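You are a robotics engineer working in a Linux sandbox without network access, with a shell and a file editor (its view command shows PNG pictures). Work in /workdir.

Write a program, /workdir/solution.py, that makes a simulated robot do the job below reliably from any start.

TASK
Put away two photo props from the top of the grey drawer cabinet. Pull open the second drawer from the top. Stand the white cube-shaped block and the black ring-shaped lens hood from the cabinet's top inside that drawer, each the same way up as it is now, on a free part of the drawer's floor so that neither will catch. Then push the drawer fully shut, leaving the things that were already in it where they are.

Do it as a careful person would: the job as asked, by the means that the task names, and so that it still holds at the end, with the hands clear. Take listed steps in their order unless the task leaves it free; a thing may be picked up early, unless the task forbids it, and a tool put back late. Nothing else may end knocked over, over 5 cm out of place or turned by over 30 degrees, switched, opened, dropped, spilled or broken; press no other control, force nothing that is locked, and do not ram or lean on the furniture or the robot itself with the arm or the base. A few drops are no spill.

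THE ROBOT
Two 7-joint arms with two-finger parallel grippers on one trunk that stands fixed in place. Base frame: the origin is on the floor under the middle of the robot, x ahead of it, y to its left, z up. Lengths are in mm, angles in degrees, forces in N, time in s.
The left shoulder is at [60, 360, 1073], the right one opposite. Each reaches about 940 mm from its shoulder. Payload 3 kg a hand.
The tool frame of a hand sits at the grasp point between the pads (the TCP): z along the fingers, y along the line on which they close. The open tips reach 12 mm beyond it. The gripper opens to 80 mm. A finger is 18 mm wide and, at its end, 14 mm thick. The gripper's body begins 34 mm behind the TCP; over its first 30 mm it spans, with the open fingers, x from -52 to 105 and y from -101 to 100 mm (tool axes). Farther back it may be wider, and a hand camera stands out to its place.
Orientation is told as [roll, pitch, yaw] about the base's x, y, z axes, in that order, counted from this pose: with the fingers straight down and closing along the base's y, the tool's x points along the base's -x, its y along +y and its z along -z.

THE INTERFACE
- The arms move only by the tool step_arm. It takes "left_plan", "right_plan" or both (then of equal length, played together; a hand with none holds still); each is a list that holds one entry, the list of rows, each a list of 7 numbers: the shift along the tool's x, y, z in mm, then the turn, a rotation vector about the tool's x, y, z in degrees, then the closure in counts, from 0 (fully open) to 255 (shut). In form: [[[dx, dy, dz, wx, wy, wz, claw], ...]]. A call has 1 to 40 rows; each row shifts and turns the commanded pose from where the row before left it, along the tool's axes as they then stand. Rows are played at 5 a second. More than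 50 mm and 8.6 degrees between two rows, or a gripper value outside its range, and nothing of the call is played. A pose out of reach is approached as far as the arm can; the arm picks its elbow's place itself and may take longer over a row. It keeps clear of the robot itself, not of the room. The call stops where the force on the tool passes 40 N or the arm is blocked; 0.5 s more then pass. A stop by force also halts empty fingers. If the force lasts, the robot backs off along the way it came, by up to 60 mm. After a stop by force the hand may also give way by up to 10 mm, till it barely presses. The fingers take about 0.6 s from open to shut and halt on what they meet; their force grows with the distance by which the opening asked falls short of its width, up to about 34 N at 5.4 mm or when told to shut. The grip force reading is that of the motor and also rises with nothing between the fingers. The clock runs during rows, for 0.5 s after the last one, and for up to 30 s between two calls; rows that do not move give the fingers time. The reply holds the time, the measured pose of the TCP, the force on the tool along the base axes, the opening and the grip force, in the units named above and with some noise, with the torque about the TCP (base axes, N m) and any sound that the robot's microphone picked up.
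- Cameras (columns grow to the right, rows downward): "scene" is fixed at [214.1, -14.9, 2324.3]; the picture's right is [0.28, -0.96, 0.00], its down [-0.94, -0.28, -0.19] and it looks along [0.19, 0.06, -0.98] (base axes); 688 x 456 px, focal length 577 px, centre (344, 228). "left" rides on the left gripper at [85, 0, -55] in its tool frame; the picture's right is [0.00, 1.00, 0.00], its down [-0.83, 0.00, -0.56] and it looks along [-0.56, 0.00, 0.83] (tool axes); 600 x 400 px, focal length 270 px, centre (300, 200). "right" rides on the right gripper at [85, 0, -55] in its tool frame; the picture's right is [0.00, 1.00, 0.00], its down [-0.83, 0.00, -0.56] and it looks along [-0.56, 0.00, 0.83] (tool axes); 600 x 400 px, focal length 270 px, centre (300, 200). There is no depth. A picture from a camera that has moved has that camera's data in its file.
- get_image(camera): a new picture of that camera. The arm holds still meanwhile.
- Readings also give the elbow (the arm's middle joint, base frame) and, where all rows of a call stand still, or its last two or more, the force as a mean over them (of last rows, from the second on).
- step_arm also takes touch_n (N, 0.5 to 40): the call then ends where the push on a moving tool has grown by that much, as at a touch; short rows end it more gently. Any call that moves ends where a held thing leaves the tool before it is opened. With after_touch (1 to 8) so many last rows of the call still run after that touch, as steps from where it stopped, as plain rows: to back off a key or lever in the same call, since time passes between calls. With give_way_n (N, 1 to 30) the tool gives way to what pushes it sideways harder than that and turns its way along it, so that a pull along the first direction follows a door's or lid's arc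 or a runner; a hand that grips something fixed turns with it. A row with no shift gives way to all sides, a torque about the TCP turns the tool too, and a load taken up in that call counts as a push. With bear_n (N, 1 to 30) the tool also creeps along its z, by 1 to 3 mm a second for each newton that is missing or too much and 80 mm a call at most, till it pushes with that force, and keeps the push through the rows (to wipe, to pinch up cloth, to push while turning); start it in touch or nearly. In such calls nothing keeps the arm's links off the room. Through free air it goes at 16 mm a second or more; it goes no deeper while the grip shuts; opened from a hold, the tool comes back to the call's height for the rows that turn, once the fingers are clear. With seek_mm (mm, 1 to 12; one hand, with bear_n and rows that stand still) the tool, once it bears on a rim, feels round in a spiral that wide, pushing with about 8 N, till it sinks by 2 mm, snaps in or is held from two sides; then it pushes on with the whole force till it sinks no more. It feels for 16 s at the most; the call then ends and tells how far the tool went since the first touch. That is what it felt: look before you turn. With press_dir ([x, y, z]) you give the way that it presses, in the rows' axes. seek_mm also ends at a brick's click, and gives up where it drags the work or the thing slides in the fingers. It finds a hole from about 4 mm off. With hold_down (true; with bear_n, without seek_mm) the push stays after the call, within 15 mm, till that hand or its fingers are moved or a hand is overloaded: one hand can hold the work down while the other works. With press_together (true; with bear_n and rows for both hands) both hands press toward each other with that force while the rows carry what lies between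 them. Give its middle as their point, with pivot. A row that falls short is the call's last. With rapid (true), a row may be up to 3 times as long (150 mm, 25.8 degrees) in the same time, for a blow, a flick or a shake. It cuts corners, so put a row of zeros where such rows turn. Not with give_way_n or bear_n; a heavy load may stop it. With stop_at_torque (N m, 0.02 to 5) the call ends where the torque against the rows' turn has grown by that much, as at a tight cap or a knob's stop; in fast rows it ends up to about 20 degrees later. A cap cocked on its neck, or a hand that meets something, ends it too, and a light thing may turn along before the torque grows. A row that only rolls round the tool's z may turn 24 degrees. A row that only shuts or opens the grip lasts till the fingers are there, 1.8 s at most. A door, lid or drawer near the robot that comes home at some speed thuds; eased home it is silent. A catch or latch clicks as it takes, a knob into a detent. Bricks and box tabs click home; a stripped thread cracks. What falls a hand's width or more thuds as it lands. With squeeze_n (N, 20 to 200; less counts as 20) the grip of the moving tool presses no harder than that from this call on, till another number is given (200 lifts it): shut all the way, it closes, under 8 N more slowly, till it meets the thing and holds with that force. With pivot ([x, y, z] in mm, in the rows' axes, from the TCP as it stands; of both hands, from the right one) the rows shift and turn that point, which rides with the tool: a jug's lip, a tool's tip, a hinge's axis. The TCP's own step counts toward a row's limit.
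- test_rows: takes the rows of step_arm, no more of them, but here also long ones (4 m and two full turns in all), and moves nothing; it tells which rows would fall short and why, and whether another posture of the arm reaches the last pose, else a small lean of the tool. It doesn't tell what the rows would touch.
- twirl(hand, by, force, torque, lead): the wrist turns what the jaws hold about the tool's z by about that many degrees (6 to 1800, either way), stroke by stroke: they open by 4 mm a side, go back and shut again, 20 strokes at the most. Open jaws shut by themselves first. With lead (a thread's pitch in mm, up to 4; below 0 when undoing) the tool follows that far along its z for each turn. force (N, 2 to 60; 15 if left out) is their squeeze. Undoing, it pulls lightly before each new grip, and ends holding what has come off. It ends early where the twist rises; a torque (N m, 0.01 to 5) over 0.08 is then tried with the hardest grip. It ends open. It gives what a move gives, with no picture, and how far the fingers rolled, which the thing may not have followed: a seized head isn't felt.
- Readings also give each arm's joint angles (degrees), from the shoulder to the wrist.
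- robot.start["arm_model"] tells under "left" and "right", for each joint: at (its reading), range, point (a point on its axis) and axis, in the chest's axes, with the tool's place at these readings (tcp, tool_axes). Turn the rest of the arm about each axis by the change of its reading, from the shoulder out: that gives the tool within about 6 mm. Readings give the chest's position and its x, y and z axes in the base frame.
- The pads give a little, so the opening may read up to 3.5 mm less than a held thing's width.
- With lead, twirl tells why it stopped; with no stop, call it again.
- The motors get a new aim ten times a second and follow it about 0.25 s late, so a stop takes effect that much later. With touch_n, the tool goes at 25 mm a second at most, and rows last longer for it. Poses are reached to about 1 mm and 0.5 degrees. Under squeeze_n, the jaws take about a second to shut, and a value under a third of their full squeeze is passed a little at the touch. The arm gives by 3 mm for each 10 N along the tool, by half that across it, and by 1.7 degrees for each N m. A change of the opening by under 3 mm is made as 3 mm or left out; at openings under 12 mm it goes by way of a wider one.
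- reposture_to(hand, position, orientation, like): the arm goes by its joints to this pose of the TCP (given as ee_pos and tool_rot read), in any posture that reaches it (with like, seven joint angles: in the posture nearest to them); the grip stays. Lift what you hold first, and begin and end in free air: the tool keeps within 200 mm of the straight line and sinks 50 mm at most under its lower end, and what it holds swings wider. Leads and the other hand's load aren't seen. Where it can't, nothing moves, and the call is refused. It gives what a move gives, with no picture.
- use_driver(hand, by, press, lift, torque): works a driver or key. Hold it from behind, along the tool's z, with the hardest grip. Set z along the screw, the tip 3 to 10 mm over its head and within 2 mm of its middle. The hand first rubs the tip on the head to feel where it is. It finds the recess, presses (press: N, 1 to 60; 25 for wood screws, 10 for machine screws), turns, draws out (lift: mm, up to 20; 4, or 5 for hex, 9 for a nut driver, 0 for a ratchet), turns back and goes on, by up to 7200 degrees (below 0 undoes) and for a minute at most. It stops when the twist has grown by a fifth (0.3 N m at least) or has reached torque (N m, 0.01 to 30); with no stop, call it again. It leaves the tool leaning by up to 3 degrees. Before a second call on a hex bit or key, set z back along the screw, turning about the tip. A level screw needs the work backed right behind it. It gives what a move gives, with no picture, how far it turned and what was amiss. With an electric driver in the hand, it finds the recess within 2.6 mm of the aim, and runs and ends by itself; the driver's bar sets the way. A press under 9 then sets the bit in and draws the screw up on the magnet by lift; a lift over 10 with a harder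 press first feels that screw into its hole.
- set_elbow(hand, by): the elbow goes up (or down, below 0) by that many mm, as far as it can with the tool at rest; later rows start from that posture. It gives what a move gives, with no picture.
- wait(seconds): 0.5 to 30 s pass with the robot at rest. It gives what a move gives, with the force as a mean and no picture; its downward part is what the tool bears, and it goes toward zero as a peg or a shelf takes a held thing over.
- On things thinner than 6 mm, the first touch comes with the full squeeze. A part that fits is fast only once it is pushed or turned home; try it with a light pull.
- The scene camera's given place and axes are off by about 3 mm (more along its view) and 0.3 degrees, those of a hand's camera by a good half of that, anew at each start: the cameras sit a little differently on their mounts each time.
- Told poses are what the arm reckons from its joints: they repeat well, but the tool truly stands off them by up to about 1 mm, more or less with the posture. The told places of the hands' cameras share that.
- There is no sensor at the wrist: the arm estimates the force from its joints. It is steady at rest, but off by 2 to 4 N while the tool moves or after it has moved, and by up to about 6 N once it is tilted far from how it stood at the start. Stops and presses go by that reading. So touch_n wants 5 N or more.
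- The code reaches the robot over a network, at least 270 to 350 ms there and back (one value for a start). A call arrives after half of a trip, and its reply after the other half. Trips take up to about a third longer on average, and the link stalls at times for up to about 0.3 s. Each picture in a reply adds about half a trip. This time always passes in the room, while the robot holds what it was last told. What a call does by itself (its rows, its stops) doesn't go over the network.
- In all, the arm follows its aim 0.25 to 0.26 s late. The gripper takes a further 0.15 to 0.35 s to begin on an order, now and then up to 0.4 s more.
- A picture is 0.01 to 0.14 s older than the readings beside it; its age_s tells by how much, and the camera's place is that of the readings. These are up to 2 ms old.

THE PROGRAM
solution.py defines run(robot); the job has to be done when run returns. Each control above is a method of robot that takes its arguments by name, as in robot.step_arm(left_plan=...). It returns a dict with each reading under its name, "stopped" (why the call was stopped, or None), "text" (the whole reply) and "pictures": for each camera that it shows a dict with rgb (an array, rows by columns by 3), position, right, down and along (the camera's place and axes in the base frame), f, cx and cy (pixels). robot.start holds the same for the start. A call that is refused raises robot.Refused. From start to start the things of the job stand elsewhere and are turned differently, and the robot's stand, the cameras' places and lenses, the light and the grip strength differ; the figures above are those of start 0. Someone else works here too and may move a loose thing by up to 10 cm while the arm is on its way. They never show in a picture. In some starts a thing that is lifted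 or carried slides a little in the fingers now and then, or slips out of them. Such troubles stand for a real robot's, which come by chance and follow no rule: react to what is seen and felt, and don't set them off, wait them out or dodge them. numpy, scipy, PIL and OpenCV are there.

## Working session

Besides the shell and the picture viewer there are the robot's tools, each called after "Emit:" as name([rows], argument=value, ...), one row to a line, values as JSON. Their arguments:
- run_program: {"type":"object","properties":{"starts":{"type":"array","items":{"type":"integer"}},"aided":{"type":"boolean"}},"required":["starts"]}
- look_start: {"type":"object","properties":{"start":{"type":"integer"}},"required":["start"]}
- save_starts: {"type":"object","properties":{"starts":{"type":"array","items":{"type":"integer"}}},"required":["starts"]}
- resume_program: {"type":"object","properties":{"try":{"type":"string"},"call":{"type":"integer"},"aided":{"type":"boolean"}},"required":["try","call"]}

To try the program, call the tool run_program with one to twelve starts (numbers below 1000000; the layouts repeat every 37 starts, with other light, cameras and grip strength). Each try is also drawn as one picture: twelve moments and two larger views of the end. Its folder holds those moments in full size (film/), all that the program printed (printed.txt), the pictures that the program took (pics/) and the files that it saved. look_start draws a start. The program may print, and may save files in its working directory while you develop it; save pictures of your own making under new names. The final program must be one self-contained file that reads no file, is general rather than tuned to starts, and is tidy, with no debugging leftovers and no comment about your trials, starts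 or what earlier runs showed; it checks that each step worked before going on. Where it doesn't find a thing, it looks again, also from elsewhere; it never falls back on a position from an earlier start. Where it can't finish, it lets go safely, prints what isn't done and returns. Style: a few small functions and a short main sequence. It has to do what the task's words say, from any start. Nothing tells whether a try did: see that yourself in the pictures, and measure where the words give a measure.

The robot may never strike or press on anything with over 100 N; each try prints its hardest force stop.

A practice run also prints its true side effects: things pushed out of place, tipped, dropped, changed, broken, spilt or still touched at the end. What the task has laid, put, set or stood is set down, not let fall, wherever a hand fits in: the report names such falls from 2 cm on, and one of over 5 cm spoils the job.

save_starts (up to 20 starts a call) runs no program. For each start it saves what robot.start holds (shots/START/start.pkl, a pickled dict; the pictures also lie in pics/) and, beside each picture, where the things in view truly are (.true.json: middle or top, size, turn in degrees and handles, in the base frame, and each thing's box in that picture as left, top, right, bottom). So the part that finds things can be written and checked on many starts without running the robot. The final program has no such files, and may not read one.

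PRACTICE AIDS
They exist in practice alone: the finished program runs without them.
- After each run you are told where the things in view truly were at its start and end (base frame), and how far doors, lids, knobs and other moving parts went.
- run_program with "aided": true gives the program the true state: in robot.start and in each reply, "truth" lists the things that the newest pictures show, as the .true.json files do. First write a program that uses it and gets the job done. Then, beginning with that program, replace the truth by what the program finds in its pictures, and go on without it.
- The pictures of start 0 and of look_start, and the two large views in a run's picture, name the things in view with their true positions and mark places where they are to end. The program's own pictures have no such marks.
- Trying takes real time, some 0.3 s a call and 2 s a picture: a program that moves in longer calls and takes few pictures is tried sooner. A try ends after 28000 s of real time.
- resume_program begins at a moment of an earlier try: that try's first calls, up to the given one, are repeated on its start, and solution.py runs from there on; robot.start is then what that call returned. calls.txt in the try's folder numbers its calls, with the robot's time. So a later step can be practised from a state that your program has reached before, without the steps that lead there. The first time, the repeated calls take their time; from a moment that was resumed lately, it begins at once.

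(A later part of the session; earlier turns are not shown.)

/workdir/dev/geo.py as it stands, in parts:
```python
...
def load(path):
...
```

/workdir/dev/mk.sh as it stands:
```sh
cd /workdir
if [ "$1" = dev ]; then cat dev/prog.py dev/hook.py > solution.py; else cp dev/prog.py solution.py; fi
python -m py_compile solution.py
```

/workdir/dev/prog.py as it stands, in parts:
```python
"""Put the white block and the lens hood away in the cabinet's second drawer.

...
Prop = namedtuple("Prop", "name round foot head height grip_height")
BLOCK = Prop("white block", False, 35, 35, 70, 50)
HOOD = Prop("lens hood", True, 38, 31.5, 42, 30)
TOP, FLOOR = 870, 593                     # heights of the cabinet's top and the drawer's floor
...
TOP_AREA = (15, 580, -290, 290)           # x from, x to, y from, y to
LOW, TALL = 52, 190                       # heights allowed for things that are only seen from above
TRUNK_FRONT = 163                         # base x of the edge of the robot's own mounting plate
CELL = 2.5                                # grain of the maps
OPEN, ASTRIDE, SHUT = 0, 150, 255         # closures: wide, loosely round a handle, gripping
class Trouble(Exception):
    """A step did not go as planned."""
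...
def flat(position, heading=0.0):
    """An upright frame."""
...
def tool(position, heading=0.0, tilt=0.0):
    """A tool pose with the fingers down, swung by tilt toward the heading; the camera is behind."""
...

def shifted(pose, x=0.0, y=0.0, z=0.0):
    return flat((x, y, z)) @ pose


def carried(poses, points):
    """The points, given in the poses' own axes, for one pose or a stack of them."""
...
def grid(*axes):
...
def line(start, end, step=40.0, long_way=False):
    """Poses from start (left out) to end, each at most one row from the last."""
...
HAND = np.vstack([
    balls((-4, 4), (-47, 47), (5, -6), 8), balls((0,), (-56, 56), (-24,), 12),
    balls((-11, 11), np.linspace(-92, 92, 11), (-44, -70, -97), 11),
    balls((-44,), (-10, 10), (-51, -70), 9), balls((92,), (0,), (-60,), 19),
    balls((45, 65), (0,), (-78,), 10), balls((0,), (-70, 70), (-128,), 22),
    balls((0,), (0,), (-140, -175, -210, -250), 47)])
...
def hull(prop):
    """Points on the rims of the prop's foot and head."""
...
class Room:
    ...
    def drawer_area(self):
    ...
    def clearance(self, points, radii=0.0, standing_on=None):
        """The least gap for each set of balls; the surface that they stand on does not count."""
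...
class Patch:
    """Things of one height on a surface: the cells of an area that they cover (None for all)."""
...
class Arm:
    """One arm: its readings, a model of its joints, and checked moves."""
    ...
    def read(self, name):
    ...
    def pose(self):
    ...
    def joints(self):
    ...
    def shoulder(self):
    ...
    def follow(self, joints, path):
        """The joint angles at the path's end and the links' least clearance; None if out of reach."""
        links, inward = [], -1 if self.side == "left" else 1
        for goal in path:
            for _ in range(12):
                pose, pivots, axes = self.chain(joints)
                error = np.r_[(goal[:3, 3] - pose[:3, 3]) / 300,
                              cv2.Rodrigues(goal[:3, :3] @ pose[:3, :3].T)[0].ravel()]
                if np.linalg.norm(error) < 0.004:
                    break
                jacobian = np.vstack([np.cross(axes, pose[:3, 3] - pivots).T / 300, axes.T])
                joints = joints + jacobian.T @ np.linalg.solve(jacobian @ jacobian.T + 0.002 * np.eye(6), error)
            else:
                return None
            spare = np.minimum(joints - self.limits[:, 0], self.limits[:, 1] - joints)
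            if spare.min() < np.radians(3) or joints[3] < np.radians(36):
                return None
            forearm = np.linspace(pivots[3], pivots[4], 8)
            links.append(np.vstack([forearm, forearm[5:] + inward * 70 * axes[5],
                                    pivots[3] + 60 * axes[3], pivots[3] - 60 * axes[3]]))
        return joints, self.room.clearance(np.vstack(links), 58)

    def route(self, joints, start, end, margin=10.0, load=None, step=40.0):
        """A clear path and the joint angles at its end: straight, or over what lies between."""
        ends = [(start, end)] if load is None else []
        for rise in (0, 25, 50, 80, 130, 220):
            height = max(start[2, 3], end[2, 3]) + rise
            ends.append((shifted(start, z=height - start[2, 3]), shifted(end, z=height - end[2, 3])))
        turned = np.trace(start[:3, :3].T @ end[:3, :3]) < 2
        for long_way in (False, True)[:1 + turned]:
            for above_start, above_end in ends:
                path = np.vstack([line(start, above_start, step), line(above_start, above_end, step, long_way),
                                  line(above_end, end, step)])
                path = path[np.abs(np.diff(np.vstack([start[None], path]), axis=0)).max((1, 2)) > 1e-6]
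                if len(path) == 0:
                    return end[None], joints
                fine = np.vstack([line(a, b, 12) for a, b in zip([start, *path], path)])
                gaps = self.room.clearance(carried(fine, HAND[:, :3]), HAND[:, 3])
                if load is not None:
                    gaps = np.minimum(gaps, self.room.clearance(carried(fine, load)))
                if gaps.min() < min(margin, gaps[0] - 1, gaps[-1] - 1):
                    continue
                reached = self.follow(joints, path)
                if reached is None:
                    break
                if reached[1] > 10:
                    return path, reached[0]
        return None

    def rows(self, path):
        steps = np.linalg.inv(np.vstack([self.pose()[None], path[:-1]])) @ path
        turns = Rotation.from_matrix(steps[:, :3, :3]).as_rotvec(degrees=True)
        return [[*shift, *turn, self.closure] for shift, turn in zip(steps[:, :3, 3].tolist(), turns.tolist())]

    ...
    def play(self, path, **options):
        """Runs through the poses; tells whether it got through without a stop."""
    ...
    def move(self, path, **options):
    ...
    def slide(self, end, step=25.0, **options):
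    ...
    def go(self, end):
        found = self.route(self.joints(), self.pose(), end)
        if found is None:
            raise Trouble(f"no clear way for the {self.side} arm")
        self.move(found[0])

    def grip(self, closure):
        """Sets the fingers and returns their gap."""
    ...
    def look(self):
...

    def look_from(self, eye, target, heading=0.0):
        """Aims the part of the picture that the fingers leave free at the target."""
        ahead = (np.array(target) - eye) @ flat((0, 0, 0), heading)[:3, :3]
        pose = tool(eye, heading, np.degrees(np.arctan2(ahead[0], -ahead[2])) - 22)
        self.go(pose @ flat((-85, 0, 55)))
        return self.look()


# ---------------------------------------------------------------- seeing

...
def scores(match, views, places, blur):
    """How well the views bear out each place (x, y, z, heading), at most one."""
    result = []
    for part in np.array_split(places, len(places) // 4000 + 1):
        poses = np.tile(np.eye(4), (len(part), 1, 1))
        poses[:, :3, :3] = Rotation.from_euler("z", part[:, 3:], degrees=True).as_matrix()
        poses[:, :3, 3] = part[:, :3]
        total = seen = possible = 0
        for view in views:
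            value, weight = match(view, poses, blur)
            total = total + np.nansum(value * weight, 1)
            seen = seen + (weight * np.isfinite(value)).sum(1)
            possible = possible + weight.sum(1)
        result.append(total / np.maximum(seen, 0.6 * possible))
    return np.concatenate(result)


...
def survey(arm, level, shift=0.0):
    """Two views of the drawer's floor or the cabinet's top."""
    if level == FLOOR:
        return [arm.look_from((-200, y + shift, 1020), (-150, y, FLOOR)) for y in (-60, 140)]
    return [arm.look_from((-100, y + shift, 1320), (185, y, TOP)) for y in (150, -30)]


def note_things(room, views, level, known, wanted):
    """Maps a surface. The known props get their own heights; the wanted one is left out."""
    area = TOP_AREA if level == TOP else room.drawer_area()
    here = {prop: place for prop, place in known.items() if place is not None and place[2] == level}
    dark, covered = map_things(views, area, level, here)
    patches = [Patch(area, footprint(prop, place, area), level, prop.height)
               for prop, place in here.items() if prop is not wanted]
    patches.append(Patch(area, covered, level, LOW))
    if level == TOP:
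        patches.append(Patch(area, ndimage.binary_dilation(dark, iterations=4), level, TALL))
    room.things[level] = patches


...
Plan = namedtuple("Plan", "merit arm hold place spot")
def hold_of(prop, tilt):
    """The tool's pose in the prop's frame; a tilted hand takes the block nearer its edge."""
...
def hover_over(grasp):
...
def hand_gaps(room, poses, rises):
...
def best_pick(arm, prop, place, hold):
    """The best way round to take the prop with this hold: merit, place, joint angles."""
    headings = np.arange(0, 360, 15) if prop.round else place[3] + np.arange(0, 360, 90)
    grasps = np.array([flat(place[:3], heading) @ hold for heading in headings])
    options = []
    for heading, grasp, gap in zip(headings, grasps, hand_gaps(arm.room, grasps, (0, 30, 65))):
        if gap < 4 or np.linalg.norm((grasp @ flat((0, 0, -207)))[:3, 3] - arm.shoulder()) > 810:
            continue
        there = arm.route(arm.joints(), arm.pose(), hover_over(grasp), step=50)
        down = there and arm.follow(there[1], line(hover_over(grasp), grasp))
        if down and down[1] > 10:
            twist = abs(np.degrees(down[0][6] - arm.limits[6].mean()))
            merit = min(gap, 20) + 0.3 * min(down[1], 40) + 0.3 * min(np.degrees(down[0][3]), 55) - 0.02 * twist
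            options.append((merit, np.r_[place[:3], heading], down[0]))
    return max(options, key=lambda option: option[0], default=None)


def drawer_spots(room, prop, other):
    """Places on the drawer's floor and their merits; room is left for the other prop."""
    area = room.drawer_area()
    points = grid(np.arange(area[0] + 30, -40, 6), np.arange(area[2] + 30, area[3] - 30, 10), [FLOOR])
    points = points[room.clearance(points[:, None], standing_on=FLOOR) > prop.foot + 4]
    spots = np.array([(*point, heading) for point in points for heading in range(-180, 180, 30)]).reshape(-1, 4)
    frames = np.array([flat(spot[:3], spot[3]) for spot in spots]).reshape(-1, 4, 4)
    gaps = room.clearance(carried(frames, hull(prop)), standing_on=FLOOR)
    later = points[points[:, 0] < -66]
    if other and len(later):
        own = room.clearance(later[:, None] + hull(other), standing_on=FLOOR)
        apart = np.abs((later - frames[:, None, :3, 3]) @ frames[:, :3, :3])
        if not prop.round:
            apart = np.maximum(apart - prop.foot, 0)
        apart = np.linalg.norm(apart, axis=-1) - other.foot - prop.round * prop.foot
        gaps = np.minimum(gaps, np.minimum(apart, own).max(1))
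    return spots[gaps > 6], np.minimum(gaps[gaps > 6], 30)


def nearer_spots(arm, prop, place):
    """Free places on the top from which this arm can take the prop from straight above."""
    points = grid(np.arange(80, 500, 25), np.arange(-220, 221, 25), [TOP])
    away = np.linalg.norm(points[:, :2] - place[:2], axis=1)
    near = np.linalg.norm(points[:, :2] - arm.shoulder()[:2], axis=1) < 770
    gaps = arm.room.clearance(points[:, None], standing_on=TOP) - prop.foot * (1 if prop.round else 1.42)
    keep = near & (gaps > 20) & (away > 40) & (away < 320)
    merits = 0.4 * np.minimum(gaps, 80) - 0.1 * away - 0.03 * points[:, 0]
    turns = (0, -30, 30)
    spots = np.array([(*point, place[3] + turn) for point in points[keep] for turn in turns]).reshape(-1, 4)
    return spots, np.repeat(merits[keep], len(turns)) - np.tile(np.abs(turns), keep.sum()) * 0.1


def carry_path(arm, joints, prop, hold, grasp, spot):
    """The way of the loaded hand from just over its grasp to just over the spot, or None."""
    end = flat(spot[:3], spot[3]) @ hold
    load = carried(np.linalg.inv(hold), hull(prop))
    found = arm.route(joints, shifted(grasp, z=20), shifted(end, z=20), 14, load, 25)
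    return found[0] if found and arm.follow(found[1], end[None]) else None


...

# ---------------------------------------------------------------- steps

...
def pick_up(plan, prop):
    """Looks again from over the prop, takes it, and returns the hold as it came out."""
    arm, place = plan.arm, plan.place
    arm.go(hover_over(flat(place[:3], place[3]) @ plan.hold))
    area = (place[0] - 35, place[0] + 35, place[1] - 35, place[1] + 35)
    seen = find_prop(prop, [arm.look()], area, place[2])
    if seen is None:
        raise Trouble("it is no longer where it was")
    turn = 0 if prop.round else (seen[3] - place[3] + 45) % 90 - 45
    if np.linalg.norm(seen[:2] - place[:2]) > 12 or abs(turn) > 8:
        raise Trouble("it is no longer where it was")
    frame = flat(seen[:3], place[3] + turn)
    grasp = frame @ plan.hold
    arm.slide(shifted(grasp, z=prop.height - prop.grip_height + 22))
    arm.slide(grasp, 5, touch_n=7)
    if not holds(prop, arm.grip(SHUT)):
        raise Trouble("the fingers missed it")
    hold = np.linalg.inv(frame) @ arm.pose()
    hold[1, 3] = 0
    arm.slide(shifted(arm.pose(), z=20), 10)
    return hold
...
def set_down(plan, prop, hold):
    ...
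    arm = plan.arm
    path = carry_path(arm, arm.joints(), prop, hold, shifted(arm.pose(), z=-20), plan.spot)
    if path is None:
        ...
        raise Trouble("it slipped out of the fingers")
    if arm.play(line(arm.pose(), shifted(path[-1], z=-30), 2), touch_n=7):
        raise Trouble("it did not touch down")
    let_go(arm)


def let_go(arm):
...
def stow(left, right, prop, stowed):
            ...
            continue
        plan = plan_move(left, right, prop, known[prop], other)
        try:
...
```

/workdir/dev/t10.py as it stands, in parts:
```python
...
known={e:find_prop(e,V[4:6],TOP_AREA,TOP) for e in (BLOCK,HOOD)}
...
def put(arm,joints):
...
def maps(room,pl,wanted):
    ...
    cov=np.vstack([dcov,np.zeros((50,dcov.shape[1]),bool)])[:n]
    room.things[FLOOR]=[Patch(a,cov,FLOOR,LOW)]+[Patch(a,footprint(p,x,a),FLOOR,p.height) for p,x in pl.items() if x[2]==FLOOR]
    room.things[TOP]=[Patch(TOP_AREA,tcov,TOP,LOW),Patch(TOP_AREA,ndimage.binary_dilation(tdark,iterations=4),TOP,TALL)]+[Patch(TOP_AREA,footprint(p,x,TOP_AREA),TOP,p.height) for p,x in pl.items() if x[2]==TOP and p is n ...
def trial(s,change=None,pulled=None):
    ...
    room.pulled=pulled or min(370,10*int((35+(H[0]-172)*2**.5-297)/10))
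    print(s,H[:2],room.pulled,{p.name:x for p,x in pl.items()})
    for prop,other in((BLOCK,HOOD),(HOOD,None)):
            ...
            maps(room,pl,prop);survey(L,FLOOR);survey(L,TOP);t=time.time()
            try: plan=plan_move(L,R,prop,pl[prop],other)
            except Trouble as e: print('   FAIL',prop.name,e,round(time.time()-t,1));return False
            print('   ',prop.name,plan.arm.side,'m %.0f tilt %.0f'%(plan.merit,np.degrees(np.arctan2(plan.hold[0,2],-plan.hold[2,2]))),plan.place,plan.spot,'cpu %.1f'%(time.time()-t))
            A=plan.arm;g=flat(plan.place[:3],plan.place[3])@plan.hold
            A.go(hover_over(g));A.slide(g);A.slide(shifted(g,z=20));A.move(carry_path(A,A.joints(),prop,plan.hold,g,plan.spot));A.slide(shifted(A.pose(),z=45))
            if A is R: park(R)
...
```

View /workdir/dev/o.png

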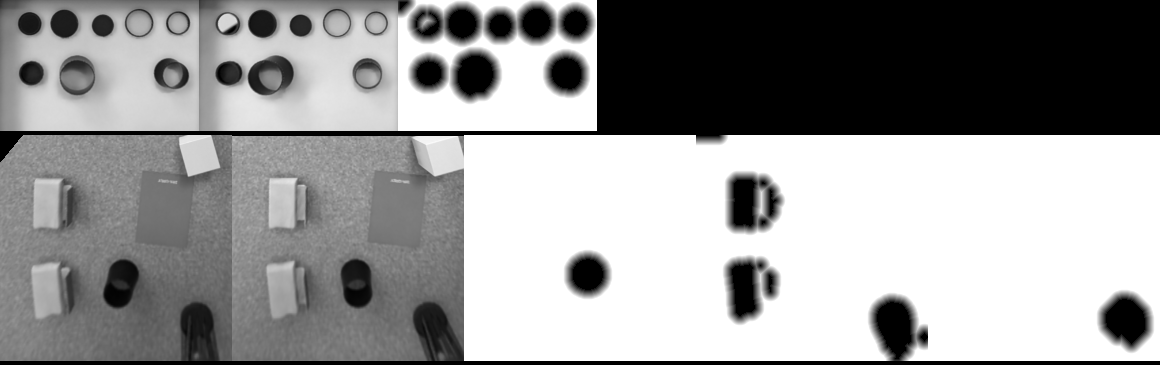

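```bash
cd /workdir; python - <<'E'
s=open('dev/prog.py').read()
a=s.index('    def look_from');b=s.index('# ---------------------------------------------------------------- seeing')
s=s[:a]+'''    def look_from(self, eye, target):
        """Aims the part of the picture above the fingers at the target, from as near the eye as it can."""
        for share in (0, 0.08, 0.16, 0.24, 0.32):
            point = eye + share * (self.shoulder() - eye) * (0.3, 1, 0)
            tilt = np.degrees(np.arctan2(target[0] - point[0], point[2] - target[2])) - 22
            found = self.route(self.joints(), self.pose(), tool(point, 0, tilt) @ flat((-85, 0, 55)))
            if found:
                self.move(found[0])
                return self.look()
        raise Trouble("no viewpoint is in reach")


'''+s[b:]
s=s.replace("for y in (150, -30)]","for y in (210, 30)]")
open('dev/prog.py','w').write(s)
E
python dev/t10.py $(seq 0 12) > /tmp/a.txt & python dev/t10.py $(seq 13 25) > /tmp/b.txt; wait; cat /tmp/a.txt /tmp/b.txt | sed 's/array//g; s/white block/B/g; s/lens hood/H/g'
```

```text
0 [641.0, 76.0] 370 {'B': ([ 43.8, 198. , 870. ,  16. ]), 'H': ([361.3,  17.7, 870. ,   0. ])}
    B left m 103 tilt 10 [ 43.8 198.  870.  286. ] [-61.  52. 593.   0.] cpu 2.3
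    H left m 92 tilt -10 [361.3  17.7 870.  165. ] [-157.   52.  593. -180.] cpu 1.6
1 [641.0, 146.0] 370 {'B': ([  58. , -176.8,  870. ,   16. ]), 'H': ([432.7,   7.1, 870. ,   0. ])}
    B left m 99 tilt 10 [  58.  -176.8  870.   286. ] [-61.  52. 593.   0.] cpu 2.0
    H left m 72 tilt -30 [432.7   7.1 870.  150. ] [-151.   62.  593.  120.] cpu 0.4
2 [641.0, 146.0] 370 {'B': ([119.5, -12. , 870. ,  53. ]), 'H': ([283.5,  -9.2, 870. ,   0. ])}
    B left m 103 tilt 10 [119.5 -12.  870.  233. ] [-61.  52. 593.   0.] cpu 2.4
    H left m 98 tilt 0 [283.5  -9.2 870.  255. ] [-157.   52.  593.    0.] cpu 1.9
3 [747.0, 111.0] 370 {'B': ([  42.4, -127.3,  870. ,   75. ]), 'H': ([196.6, -15.6, 870. ,   0. ])}
    B left m 88 tilt 30 [  42.4 -127.3  870.   255. ] [-145.   42.  593.  -60.] cpu 0.6
    H left m 95 tilt 20 [196.6 -15.6 870.  285. ] [130.  30. 870. 285.] cpu 1.9
    H left m 110 tilt 0 [130.  30. 870. 255.] [ 80.  30. 870. 255.] cpu 4.7
    H left m 110 tilt 0 [ 80.  30. 870. 240.] [ 80.  80. 870. 240.] cpu 5.0
    H left m 110 tilt 0 [ 80.  80. 870. 240.] [ 80.  30. 870. 240.] cpu 5.7
   FAIL loops
4 [677.0, 111.0] 370 {'B': ([ 49.5, 130.1, 870. ,  28. ]), 'H': ([ 47.4, -75.7, 870. ,   0. ])}
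    B left m 103 tilt 10 [ 49.5 130.1 870.  298. ] [-61.  52. 593.   0.] cpu 2.2
    H left m 99 tilt 0 [ 47.4 -75.7 870.  210. ] [-157.   52.  593.    0.] cpu 2.1
5 [677.0, 40.0] 370 {'B': ([ 43.1,  38.9, 870. ,  59. ]), 'H': ([347.9,  50.9, 870. ,   0. ])}
    B left m 104 tilt 10 [ 43.1  38.9 870.  239. ] [-61.  52. 593.   0.] cpu 2.3
    H left m 87 tilt -10 [347.9  50.9 870.  165. ] [-157.   52.  593. -180.] cpu 1.5
6 [641.0, 146.0] 370 {'B': ([ 52.3, 121.6, 870. ,  83. ]), 'H': ([420., -17., 870.,   0.])}
    B left m 104 tilt 10 [ 52.3 121.6 870.  263. ] [-61.  52. 593.   0.] cpu 2.3
    H left m 70 tilt -30 [420. -17. 870. 135.] [-151.   62.  593.  120.] cpu 0.3
7 [677.0, 182.0] 370 {'B': ([280. , -31.1, 870. ,   8. ]), 'H': ([340.8, 137.2, 870. ,   0. ])}
    B left m 96 tilt 20 [280.  -31.1 870.  278. ] [-157.   42.  593. -150.] cpu 1.5
    H left m 98 tilt 0 [340.8 137.2 870.  255. ] [305. 155. 870. 255.] cpu 3.7
    H left m 99 tilt 0 [305. 155. 870. 285.] [255. 155. 870. 285.] cpu 5.6
    H left m 102 tilt 0 [255. 155. 870. 270.] [205. 155. 870. 270.] cpu 6.1
    H left m 105 tilt 0 [205. 155. 870. 270.] [155. 155. 870. 270.] cpu 6.0
   FAIL loops
8 [677.0, 111.0] 370 {'B': ([ 48.8,  72.8, 870. ,  62. ]), 'H': ([411.5,  52.3, 870. ,   0. ])}
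    B left m 103 tilt 10 [ 48.8  72.8 870.  242. ] [-61.  52. 593.   0.] cpu 2.3
    H left m 71 tilt -30 [411.5  52.3 870.  165. ] [-151.   62.  593.  120.] cpu 0.3
9 [641.0, 146.0] 370 {'B': ([166.9, -24. , 870. ,  13. ]), 'H': ([357.1,  46. , 870. ,   0. ])}
    B left m 103 tilt 10 [166.9 -24.  870.  283. ] [-61.  52. 593.   0.] cpu 2.2
    H left m 97 tilt -10 [357.1  46.  870.  180. ] [-157.   52.  593. -180.] cpu 1.8
10 [677.0, 111.0] 370 {'B': ([  43.8, -132.9,  870. ,   11. ]), 'H': ([360.6, 137.2, 870. ,   0. ])}
    B left m 103 tilt 10 [  43.8 -132.9  870.   281. ] [-61.  52. 593.   0.] cpu 1.9
    H left m 90 tilt -10 [360.6 137.2 870.  255. ] [-157.   52.  593. -180.] cpu 1.4
11 [641.0, 76.0] 370 {'B': ([ 50.9, 113.1, 870. ,  78. ]), 'H': ([292.7,  -8.5, 870. ,   0. ])}
    B left m 104 tilt 10 [ 50.9 113.1 870.  258. ] [-61.  52. 593.   0.] cpu 2.3
    H left m 97 tilt -10 [292.7  -8.5 870.  180. ] [-157.   52.  593. -180.] cpu 1.9
12 [677.0, 111.0] 370 {'B': ([ 58.7, -10.6, 870. ,  50. ]), 'H': ([451.1,  46.7, 870. ,   0. ])}
    B left m 103 tilt 10 [ 58.7 -10.6 870.  230. ] [-61.  52. 593.   0.] cpu 2.2
    H left m 41 tilt -46 [451.1  46.7 870.  165. ] [305. 105. 870. 165.] cpu 0.2
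    H left m 98 tilt -10 [305. 105. 870. 270.] [-157.   52.  593. -180.] cpu 3.2
13 [641.0, 146.0] 370 {'B': ([ 134.4, -264.5,  870. ,   16. ]), 'H': ([142.8, -12.7, 870. ,   0. ])}
    B left m -13 tilt 38 [ 134.4 -264.5  870.   286. ] [255.  30. 870. 286.] cpu 0.4
    B left m 100 tilt 0 [255.  30. 870. 286.] [-157.   42.  593. -150.] cpu 2.6
    H left m 110 tilt 0 [142.8 -12.7 870.  240. ] [105.   5. 870. 240.] cpu 6.0
    H left m 108 tilt 0 [105.   5. 870. 270.] [ 80.  55. 870. 270.] cpu 6.2
    H left m 110 tilt 0 [ 80.  55. 870. 270.] [ 80.   5. 870. 270.] cpu 6.4
    H left m 110 tilt 0 [ 80.   5. 870. 270.] [ 80.  55. 870. 270.] cpu 6.4
   FAIL loops
14 [641.0, 76.0] 370 {'B': ([  62.2, -230.5,  870. ,    8. ]), 'H': ([403.8,  -3.5, 870. ,   0. ])}
    B left m 87 tilt -30 [  62.2 -230.5  870.    98. ] [ -61.   92.  593. -150.] cpu 0.8
    H left m 78 tilt -30 [403.8  -3.5 870.  165. ] [-145.   52.  593. -180.] cpu 0.6
15 [641.0, 76.0] 370 {'B': ([ 46. , 195.9, 870. ,  69. ]), 'H': ([368.4, 130.8, 870. ,   0. ])}
    B left m 103 tilt 10 [ 46.  195.9 870.  249. ] [-61.  52. 593.   0.] cpu 2.4
    H left m 82 tilt -20 [368.4 130.8 870.  255. ] [-157.   52.  593. -180.] cpu 1.8
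16 [712.0, 76.0] 370 {'B': ([ 60.8, 152.7, 870. ,   4. ]), 'H': ([207.9,  -7.1, 870. ,   0. ])}
    B left m 103 tilt 10 [ 60.8 152.7 870.  274. ] [-61.  52. 593.   0.] cpu 2.3
    H left m 96 tilt -10 [207.9  -7.1 870.  135. ] [-157.   52.  593. -180.] cpu 1.2
17 [677.0, 182.0] 370 {'B': ([ 75.7,  -4.9, 870. ,  10. ]), 'H': ([338. , 147.1, 870. ,   0. ])}
    B left m 103 tilt 10 [ 75.7  -4.9 870.  280. ] [-61.  52. 593.   0.] cpu 2.3
    H left m 98 tilt -10 [338.  147.1 870.  255. ] [-157.   52.  593. -180.] cpu 1.9
18 [677.0, 111.0] 370 {'B': ([  59.4, -189.5,  870. ,   22. ]), 'H': ([204.4, -41.7, 870. ,   0. ])}
    B left m 92 tilt -30 [  59.4 -189.5  870.   112. ] [ -61.   92.  593. -150.] cpu 1.4
    H left m 103 tilt -10 [204.4 -41.7 870.  120. ] [-151.   52.  593. -180.] cpu 1.2
19 [712.0, 147.0] 370 {'B': ([ 87. ,  -9.2, 870. ,  16. ]), 'H': ([286.4, -27.6, 870. ,   0. ])}
    B left m 103 tilt 10 [ 87.   -9.2 870.  286. ] [-61.  52. 593.   0.] cpu 2.2
    H left m 75 tilt -30 [286.4 -27.6 870.  135. ] [-151.   62.  593.  120.] cpu 0.4
20 [606.0, 111.0] 350 {'B': ([ 65.1, -21.2, 870. ,  15. ]), 'H': ([292. ,   3.5, 870. ,   0. ])}
    B left m 78 tilt 0 [ 65.1 -21.2 870.  195. ] [-143.   72.  593.  -30.] cpu 1.3
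    H left m 100 tilt 0 [292.    3.5 870.  255. ] [255.  30. 870. 255.] cpu 5.4
    H left m 102 tilt 0 [255.  30. 870. 255.] [205.  30. 870. 255.] cpu 6.1
    H left m 105 tilt 0 [205.  30. 870. 240.] [155.  30. 870. 240.] cpu 6.1
    H left m 108 tilt 0 [155.  30. 870. 240.] [105.  30. 870. 240.] cpu 5.9
   FAIL loops
21 [606.0, 111.0] 350 {'B': ([  68.6, -164.8,  870. ,    2. ]), 'H': ([436.3, -26.2, 870. ,   0. ])}
    B left m 78 tilt 0 [  68.6 -164.8  870.   182. ] [-143.   72.  593.  -30.] cpu 1.1
    H left m 67 tilt 30 [436.3 -26.2 870.  315. ] [330.  30. 870. 315.] cpu 1.6
    H left m 91 tilt -20 [330.  30. 870. 240.] [280.  30. 870. 240.] cpu 9.4
    H left m 101 tilt 0 [280.  30. 870. 285.] [230.  30. 870. 285.] cpu 6.1
    H left m 104 tilt 0 [230.  30. 870. 285.] [180.  30. 870. 285.] cpu 5.9
   FAIL loops
22 [677.0, 182.0] 370 {'B': ([ 40.3, -58.7, 870. ,   3. ]), 'H': ([359.9,  -6.4, 870. ,   0. ])}
    B left m 103 tilt 10 [ 40.3 -58.7 870.  273. ] [-61.  52. 593.   0.] cpu 2.3
    H left m 74 tilt -30 [359.9  -6.4 870.  150. ] [-151.   62.  593.  120.] cpu 0.4
23 [641.0, 76.0] 370 {'B': ([ 43.8,  77.8, 870. ,  31. ]), 'H': ([205.1, -11.3, 870. ,   0. ])}
    B left m 103 tilt 10 [ 43.8  77.8 870.  211. ] [-61.  52. 593.   0.] cpu 2.4
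    H left m 99 tilt 0 [205.1 -11.3 870.  240. ] [-157.   52.  593.    0.] cpu 2.0
24 [677.0, 111.0] 370 {'B': ([ 63.6, 144.2, 870. ,   3. ]), 'H': ([206.5,  -8.5, 870. ,   0. ])}
    B left m 104 tilt 10 [ 63.6 144.2 870.  273. ] [-61.  52. 593.   0.] cpu 2.2
    H left m 99 tilt 0 [206.5  -8.5 870.  255. ] [-157.   52.  593.    0.] cpu 1.8
25 [606.0, 182.0] 350 {'B': ([ 182.4, -253.1,  870. ,   64. ]), 'H': ([426.4,  19.1, 870. ,   0. ])}
   FAIL B it is out of reach 0.1
```

```bash
cd /workdir; cp dev/prog.py dev/prog_v1.py; python - <<'E'
s=open('dev/prog.py').read()
def sub(a,b,new):
    global s
    i=s.index(a);j=s.index(b,i);s=s[:i]+new+s[j:]
s=s.replace('False, 35, 35, 70, 50)','False, 35, 35, 70, 53)')
s=s.replace('''LOW, TALL = 52, 190                       # heights allowed for things that are only seen from above
''','''LOW, TALL = {TOP: 40, FLOOR: 52}, 190     # heights allowed for things that are only seen from above
LIFT = 34                                 # a hand raised by this much is clear of the prop it held
''')
s=s.replace("Patch(area, covered, level, LOW)","Patch(area, covered, level, LOW[level])")
sub('    def route(','    def rows(','''    def route(self, joints, start, goals, load=None, step=40.0):
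        """A clear path through the goals, straight or over what lies between, and the joints at its end."""
        first, ways = goals[0], []
        for rise in (0, 25, 50, 80, 130, 220):
            height = max(start[2, 3], first[2, 3]) + rise
            ways.append([shifted(start, z=height - start[2, 3]), shifted(first, z=height - first[2, 3]), *goals])
        if load is None:
            ways.insert(0, [start, *goals])
        turned = np.trace(start[:3, :3].T @ first[:3, :3]) < 2
        for long_way in (False, True)[:1 + turned]:
            for corners in ways:
                legs = [(a, b, long_way and index == 1) for index, (a, b) in enumerate(zip([start, *corners], corners))]
                fine = np.vstack([line(a, b, 10, around) for a, b, around in legs])
                gaps = self.room.clearance(carried(fine, HAND[:, :3]), HAND[:, 3])
                if load is not None:
                    gaps = np.minimum(gaps, self.room.clearance(carried(fine, load)))
                if gaps.min() < min(12, gaps[0] - 1, gaps[-1] - 1):
                    continue
                path = np.vstack([line(a, b, step, around) for a, b, around in legs if not np.allclose(a, b)] or [fine])
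                reached = self.follow(joints, path)
                if reached is None:
                    break
                if reached[1] > 10:
                    return path, reached[0]
        return None

''')
s=s.replace("self.route(self.joints(), self.pose(), end)","self.route(self.joints(), self.pose(), [end])")
s=s.replace("self.route(self.joints(), self.pose(), tool(point, 0, tilt) @ flat((-85, 0, 55)))","self.route(self.joints(), self.pose(), [tool(point, 0, tilt) @ flat((-85, 0, 55))])")
s=s.replace("arm.route(arm.joints(), arm.pose(), hover_over(grasp), step=50)","arm.route(arm.joints(), arm.pose(), [hover_over(grasp)], step=50)")
s=s.replace('''def shifted(pose''','''def frames(places):
    """The upright frames at these places (x, y, z, heading)."""
    result = np.tile(np.eye(4), (len(places), 1, 1))
    result[:, :3, :3] = Rotation.from_euler("z", places[:, 3:], degrees=True).as_matrix()
    result[:, :3, 3] = places[:, :3]
    return result


def shifted(pose''',1)
s=s.replace('''        poses = np.tile(np.eye(4), (len(part), 1, 1))
        poses[:, :3, :3] = Rotation.from_euler("z", part[:, 3:], degrees=True).as_matrix()
        poses[:, :3, 3] = part[:, :3]
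''','''        poses = frames(part)
''')
sub('def drawer_spots','def nearer_spots','''def drawer_spots(room, prop, first):
    """Free places on the drawer's floor and their merits; the first prop goes to the back."""
    area = room.drawer_area()
    points = grid(np.arange(-70 if first else area[0] + 30, -5, 6), np.arange(area[2] + 30, area[3] - 30, 10), [FLOOR])
    points = points[room.clearance(points[:, None], standing_on=FLOOR) > prop.foot + 6]
    spots = np.array([(*point, heading) for point in points for heading in range(-180, 180, 20)]).reshape(-1, 4)
    gaps = np.minimum(room.clearance(carried(frames(spots), hull(prop)), standing_on=FLOOR),
                      room.clearance(carried(frames(mouths(spots)), hull(prop)), standing_on=FLOOR))
    merits = 1.5 * np.minimum(gaps, 25) + 0.4 * first * spots[:, 0]
    return spots[gaps > 6], merits[gaps > 6]


def mouths(spots):
    """The places from which a prop is led level to its spots: in the drawer, clear of the handle above."""
    result = spots + (0, 0, LIFT, 0)
    result[..., 0] = np.where(spots[..., 2] == FLOOR, np.minimum(spots[..., 0], -70), spots[..., 0])
    return result


''')
sub('def carry_path','# ---------------------------------------------------------------- steps','''def way_in(spot, hold):
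    """The tool's poses at the spot's mouth, over the spot and on it."""
    return frames(np.array([mouths(spot), spot + (0, 0, LIFT, 0), spot])) @ hold


def carry_path(arm, joints, prop, hold, lifted, spot):
    """The way of the loaded hand from just over its grasp to just over the spot, or None."""
    poses = way_in(spot, hold)
    found = arm.route(joints, lifted, poses[:2], carried(np.linalg.inv(hold), hull(prop)), 25)
    return found[0] if found and arm.follow(found[1], poses[2:]) else None


def best_spot(arm, prop, hold, pick, spots, merits):
    """The best of the spots that the hand can reach with this hold: merit, spot."""
    gaps = np.full(len(spots), 14.0)
    for places, rise in [(spots, 0), (spots, LIFT)] + [(mouths(spots), rise) for rise in range(0, 275, 25)]:
        free = gaps > 4
        if not free.any():
            return None
        gaps[free] = np.minimum(gaps[free], hand_gaps(arm.room, frames(places[free]) @ hold, [rise]))
    merits = np.where(gaps > 4, merits + 2.5 * gaps, -np.inf)
    lifted = shifted(flat(pick[1][:3], pick[1][3]) @ hold, z=LIFT)
    for _ in range(12):
        best = merits.argmax()
        if np.isinf(merits[best]):
            break
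        if carry_path(arm, pick[2], prop, hold, lifted, spots[best]) is not None:
            return merits[best], spots[best]
        merits[(spots[:, 3] == spots[best, 3]) & (np.linalg.norm(spots[:, :2] - spots[best, :2], axis=1) < 60)] = -np.inf
    return None


def plan_move(left, right, prop, place, first):
    """Straight into the drawer if the hand fits there; else first to a handier place on the top."""
    spots = drawer_spots(left.room, prop, first)
    if len(spots[0]) == 0:
        raise Trouble("there is no free place in the drawer")
    for arm, direct in ((left, True), (left, False), (right, False)):
        plans = []
        for tilt in (0, 10, -10, 20, -20, 30, -30) + (() if direct else (-38, 38, -46)):
            hold = hold_of(prop, tilt)
            pick = best_pick(arm, prop, place, hold)
            found = pick and best_spot(arm, prop, hold, pick, *(spots if direct else nearer_spots(left, prop, pick[1])))
            if found:
                plans.append(Plan(pick[0] + found[0] - 0.25 * abs(tilt), arm, hold, pick[1], found[1]))
        if plans:
            return max(plans, key=lambda plan: plan.merit)
    raise Trouble("it is out of reach")


''')
s=s.replace("arm.slide(shifted(arm.pose(), z=20), 10)","arm.slide(shifted(arm.pose(), z=LIFT), 10)")
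s=s.replace("hold, shifted(arm.pose(), z=-20), plan.spot)","hold, arm.pose(), plan.spot)")
s=s.replace('''    if arm.play(line(arm.pose(), shifted(path[-1], z=-30), 2), touch_n=7):
        raise Trouble("it did not touch down")
    let_go(arm)
''','''    if arm.play(line(arm.pose(), shifted(path[-1], z=-LIFT - 10), 3), touch_n=7):
        raise Trouble("it did not touch down")
    arm.grip(OPEN)
    mouth, over, _ = way_in(plan.spot, hold)
    arm.move(np.vstack([line(arm.pose(), over, 10), line(over, mouth, 15), line(mouth, shifted(mouth, z=40))]))
''')
s=s.replace("plan_move(left, right, prop, known[prop], other)","plan_move(left, right, prop, known[prop], other is not None)")
open('dev/prog.py','w').write(s)
t=open('dev/t10.py').read()
t=t.replace("FLOOR,LOW)","FLOOR,LOW[FLOOR])").replace("TOP,LOW)","TOP,LOW[TOP])").replace("pl[prop],other)","pl[prop],other is not None)")
t=t.replace("A.slide(shifted(g,z=20));A.move(carry_path(A,A.joints(),prop,plan.hold,g,plan.spot));A.slide(shifted(A.pose(),z=45))","A.slide(shifted(g,z=LIFT));A.move(carry_path(A,A.joints(),prop,plan.hold,A.pose(),plan.spot));A.slide(way_in(plan.spot,plan.hold)[0]);A.slide(shifted(A.pose(),z=40))")
t=t.replace("print(s,H[:2],room.pulled,{p.name:x for p,x in pl.items()})","print(s,H[:2],room.pulled)").replace("prop.name,plan.arm.side,","prop.name[:5],plan.arm.side[0],")
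t=t.replace("plan.place,plan.spot,","plan.place[[0,1,3]],plan.spot,'gaps %.0f %.0f %.0f'%(hand_gaps(room,(flat(plan.place[:3],plan.place[3])@plan.hold)[None],[0])[0],room.clearance(carried(frames(plan.spot[None]),hull(prop)),standing_on=plan.spot[2])[0],hand_gaps(room,way_in(plan.spot,plan.hold),[0]).min()),")
open('dev/t10.py','w').write(t)
E
cat > dev/all10.sh <<'E'
cd /workdir; export OMP_NUM_THREADS=1 OPENBLAS_NUM_THREADS=1
python dev/t10.py $(seq 0 12) > /tmp/a.txt 2>&1 & python dev/t10.py $(seq 13 25) > /tmp/b.txt 2>&1; wait; cat /tmp/a.txt /tmp/b.txt | tr -s ' ' | tr '\n' '|' | sed 's/|\([0-9]\)/\n\1/g'
E
sh dev/all10.sh
```

```text
0 [641.0, 76.0] 370| white l m 99 tilt 30 [ 43.8 198. 286. ] [-34. 52. 593. 0.] gaps 40 34 19 cpu 1.2| EXC no viewpoint is in reach
1 [641.0, 146.0] 370| white l m 93 tilt 10 [ 58. -176.8 286. ] [-58. 52. 593. 0.] gaps 18 32 16 cpu 1.1| lens l m 74 tilt -30 [432.7 7.1 150. ] [-145. 32. 593. 160.] gaps 17 13 9 cpu 0.4
2 [641.0, 146.0] 370| white l m 99 tilt 30 [119.5 -12. 233. ] [-34. 52. 593. 0.] gaps 40 34 19 cpu 1.1| lens l m 113 tilt -10 [283.5 -9.2 210. ] [-139. 72. 593. -40.] gaps 17 29 13 cpu 2.1
3 [747.0, 111.0] 370| white l m 100 tilt 30 [ 42.4 -127.3 255. ] [-34. 52. 593. 0.] gaps 35 34 19 cpu 0.4| lens l m 110 tilt -20 [196.6 -15.6 135. ] [-145. 72. 593. -40.] gaps 17 25 14 cpu 0.9
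4 [677.0, 111.0] 370| white l m 99 tilt 30 [ 49.5 130.1 298. ] [-34. 52. 593. 0.] gaps 40 34 19 cpu 1.1|Traceback (most recent call last):| File "/workdir/dev/t10.py", line 64, in <module>| try: trial(s)| ~~~~~^^^| File "/workdir/dev/t10.py", line 56, in trial| A.go(hover_over(g));A.slide(g);A.slide(shifted(g,z=LIFT));A.move(carry_path(A,A.joints(),prop,plan.hold,A.pose(),plan.spot));A.slide(way_in(plan.spot,plan.hold)[0]);A.slide(shifted(A.pose(),z=40))| ~~~~~~^^^^^^^^^^^^^^^^^^^^^^^^^^^^^^^^^^^^^^^^^^^^^^^^^^^^^^^^^^^^| File "/workdir/dev/t10.py", line 32, in move| r=arm.follow(arm.joints(),path)| File "/workdir/dev/prog.py", line 216, in follow| for goal in path:| ^^^^|TypeError: 'NoneType' object is not iterable
13 [641.0, 146.0] 370| white l m 39 tilt -38 [ 134.4 -264.5 106. ] [255. 30. 870. 136.] gaps 20 38 25 cpu 0.5| white l m 85 tilt -30 [255. 30. 226.] [-70. 52. 593. 140.] gaps 29 30 17 cpu 1.8| lens l m 88 tilt 10 [142.8 -12.7 285. ] [-169. 52. 593. 0.] gaps 17 11 12 cpu 2.0
14 [641.0, 76.0] 370| white l m 84 tilt 30 [ 62.2 -230.5 278. ] [-64. 82. 593. 40.] gaps 25 30 14 cpu 0.6| EXC no viewpoint is in reach
15 [641.0, 76.0] 370| white l m 97 tilt 20 [ 46. 195.9 249. ] [-46. 42. 593. -20.] gaps 40 36 15 cpu 1.2| lens l m 93 tilt -20 [368.4 130.8 255. ] [-145. 52. 593. -180.] gaps 17 23 11 cpu 1.7
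16 [712.0, 76.0] 370| white l m 99 tilt 30 [ 60.8 152.7 274. ] [-34. 52. 593. 0.] gaps 40 34 19 cpu 1.1| lens l m 112 tilt -10 [207.9 -7.1 150. ] [-139. 72. 593. -40.] gaps 17 29 13 cpu 1.5
17 [677.0, 182.0] 370| white l m 100 tilt 30 [ 75.7 -4.9 280. ] [-34. 52. 593. 0.] gaps 40 34 19 cpu 1.2|Traceback (most recent call last):| File "/workdir/dev/t10.py", line 64, in <module>| try: trial(s)| ~~~~~^^^| File "/workdir/dev/t10.py", line 56, in trial| A.go(hover_over(g));A.slide(g);A.slide(shifted(g,z=LIFT));A.move(carry_path(A,A.joints(),prop,plan.hold,A.pose(),plan.spot));A.slide(way_in(plan.spot,plan.hold)[0]);A.slide(shifted(A.pose(),z=40))| ~~~~~~^^^^^^^^^^^^^^^^^^^^^^^^^^^^^^^^^^^^^^^^^^^^^^^^^^^^^^^^^^^^| File "/workdir/dev/t10.py", line 32, in move| r=arm.follow(arm.joints(),path)| File "/workdir/dev/prog.py", line 216, in follow| for goal in path:| ^^^^|TypeError: 'NoneType' object is not iterable|
```

```bash
cd /workdir; cat > dev/t11.py <<'E'
from t10 import *
import inspect
src=inspect.getsource(Arm.follow).replace("            else:\n                return None","            else:\n                if DBG: print('  noconv',goal[:3,3],np.degrees(joints))\n                return None").replace("< np.radians(36):\n","< np.radians(36):\n                if DBG: print('  limit',goal[:3,3],np.degrees(joints))\n")
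import textwrap
prog.DBG=False
exec(textwrap.dedent(src),prog.__dict__);Arm.follow=prog.follow
def fake(arm):
    def move(path,**k):
        r=arm.follow(arm.joints(),path)
        put(arm,r[0]);print('  move',len(path),path[-1][:3,3],np.degrees(r[0]).round(),round(r[1]))
    arm.move=move;arm.look=lambda:None
import t10;t10.fake=fake
for n in('survey','carry_path'):
    def w(f):
        def g(*a):
            prog.DBG=True
            try: return f(*a)
            finally: prog.DBG=False
        return g
    setattr(t10,n,w(getattr(prog,n)))
for s in sys.argv[1:]:
    try: trial(int(s))
    except Exception as e: print('EXC',e)
E
PYTHONPATH=dev python dev/t11.py 0 4 | tr -s ' '; python -c "
import pickle,numpy as np
s=pickle.load(open('shots/0/start.pkl','rb'));print(s['arm_model']['left']['range'],s['arm_model']['right']['range'])"
```

```text
[[-164.0, 164.0], [-99.0, 99.0], [-164.0, 164.0], [6.0, 174.0], [-164.0, 164.0], [-33.0, 179.0], [-209.0, 119.0]] [[-164.0, 164.0], [-99.0, 99.0], [-164.0, 164.0], [6.0, 174.0], [-164.0, 164.0], [-33.0, 179.0], [-209.0, 119.0]]Traceback (most recent call last):
  File "/workdir/dev/t11.py", line 1, in <module>
    from t10 import *
  File "/workdir/dev/t10.py", line 3, in <module>
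    from prog import *
  File "/workdir/dev/prog.py", line 9, in <module>
    import cv2
ModuleNotFoundError: No module named 'cv2'
```

```bash
cd /workdir; python dev/t11.py 0 4 | tr -s ' '
```

```text
 move 11 [-535.3 -307.6 1200. ] [ 3. -22. -20. 121. -7. 80. -14.] 142
0 [641.0, 76.0] 370
 move 11 [-132.6 -60. 944.5] [24. 32. 14. 94. 9. 58. 75.] 136
 move 5 [-132.6 140. 944.5] [ 17. 1. 15. 137. 20. 47. 62.] 142
 move 10 [ -6.5 210. 1281.2] [ 9. -22. 11. 112. -5. 85. 64.] 142
 move 5 [ -6.5 30. 1281.2] [ 13. 11. 19. 74. -14. 92. 76.] 142
 white l m 99 tilt 30 [ 43.8 198. 286. ] [-34. 52. 593. 0.] gaps 40 34 19 cpu 1.2
 move 10 [ 40.7 208.9 989.8] [ 33. -13. -18. 157. 25. 7. -39.] 142
 move 3 [ 40.7 208.9 924.8] [ 67. -0. -45. 150. 79. 4. -85.] 142
 move 2 [ 40.7 208.9 958.8] [ 53. -9. -35. 156. 39. 2. -51.] 142
 move 24 [-45.4 52. 681.8] [-108. -59. 144. 115. 1. 15. 95.] 90
 move 2 [-81.4 52. 681.8] [-104. -59. 144. 115. 2. 16. 97.] 93
 move 2 [-81.3 52.3 721.8] [-102. -53. 142. 119. 1. 18. 96.] 110
 limit [-117.9 -27.7 880.7] [-127.2 -31.8 162.1 104.7 16.3 46.3 70.9]
 limit [-124.2 3.6 907.3] [-128.8 -24.6 163.1 111.2 19.7 48.2 67.1]
 limit [-124.4 48.4 907.4] [-126.9 -18.2 161.3 121.2 19.2 44.5 66.1]
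 move 6 [-133.1 101.2 944.6] [-127. -7. 160. 130. 23. 49. 62.] 134
 move 1 [-132.6 140. 944.5] [-127. -1. 159. 137. 21. 47. 62.] 142
 limit [ -31.7 196. 1213.8] [-133.6 22.1 161.3 119.8 -12.1 80. 75.9]
 limit [ -46.1 211.5 1180.4] [-134. 25.3 161.5 127.1 -10.8 76.4 76.6]
 limit [ -59.9 220.6 1147. ] [-134. 26.9 161.3 133.1 -9.1 72.6 76.9]
 limit [ -61.4 239.8 1147.2] [-135. 30.4 161.9 135.9 -9.9 73.3 77.1]
 limit [ -69.2 248.3 1129. ] [-135.4 31.7 162. 139.5 -9.1 71.4 77.1]
EXC no viewpoint is in reach
 move 10 [-585.5 -306.9 1200. ] [ -2. -21. -16. 121. -6. 80. -16.] 142
4 [677.0, 111.0] 370
 move 9 [-132.6 -60. 944.5] [20. 34. 13. 90. 9. 61. 72.] 142
 move 5 [-132.6 140. 944.5] [ 12. 3. 14. 134. 18. 49. 58.] 142
 move 10 [ -6.5 210. 1281.2] [ 5. -18. 9. 108. -6. 84. 60.] 142
 move 5 [ -6.5 30. 1281.2] [ 11. 15. 17. 69. -14. 93. 71.] 142
 white l m 99 tilt 30 [ 49.5 130.1 298. ] [-34. 52. 593. 0.] gaps 40 34 19 cpu 1.2
 move 9 [ 44.1 140.2 989.8] [ 4. 1. 10. 142. 12. 7. -15.] 142
 move 3 [ 44.1 140.2 924.8] [ 2. 11. 13. 143. 17. -3. -20.] 142
 move 2 [ 44.1 140.2 958.8] [ 4. 6. 11. 143. 16. 2. -19.] 142
 limit [-81.4 52. 728. ] [ 55. 45.6 -24.4 115.8 -36.6 21.3 117.2]
 limit [-58.3 68.3 958.8] [ -4.9 31.3 43.4 99.8 -40.4 85.1 -207.7]
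EXC 'NoneType' object is not iterable
```

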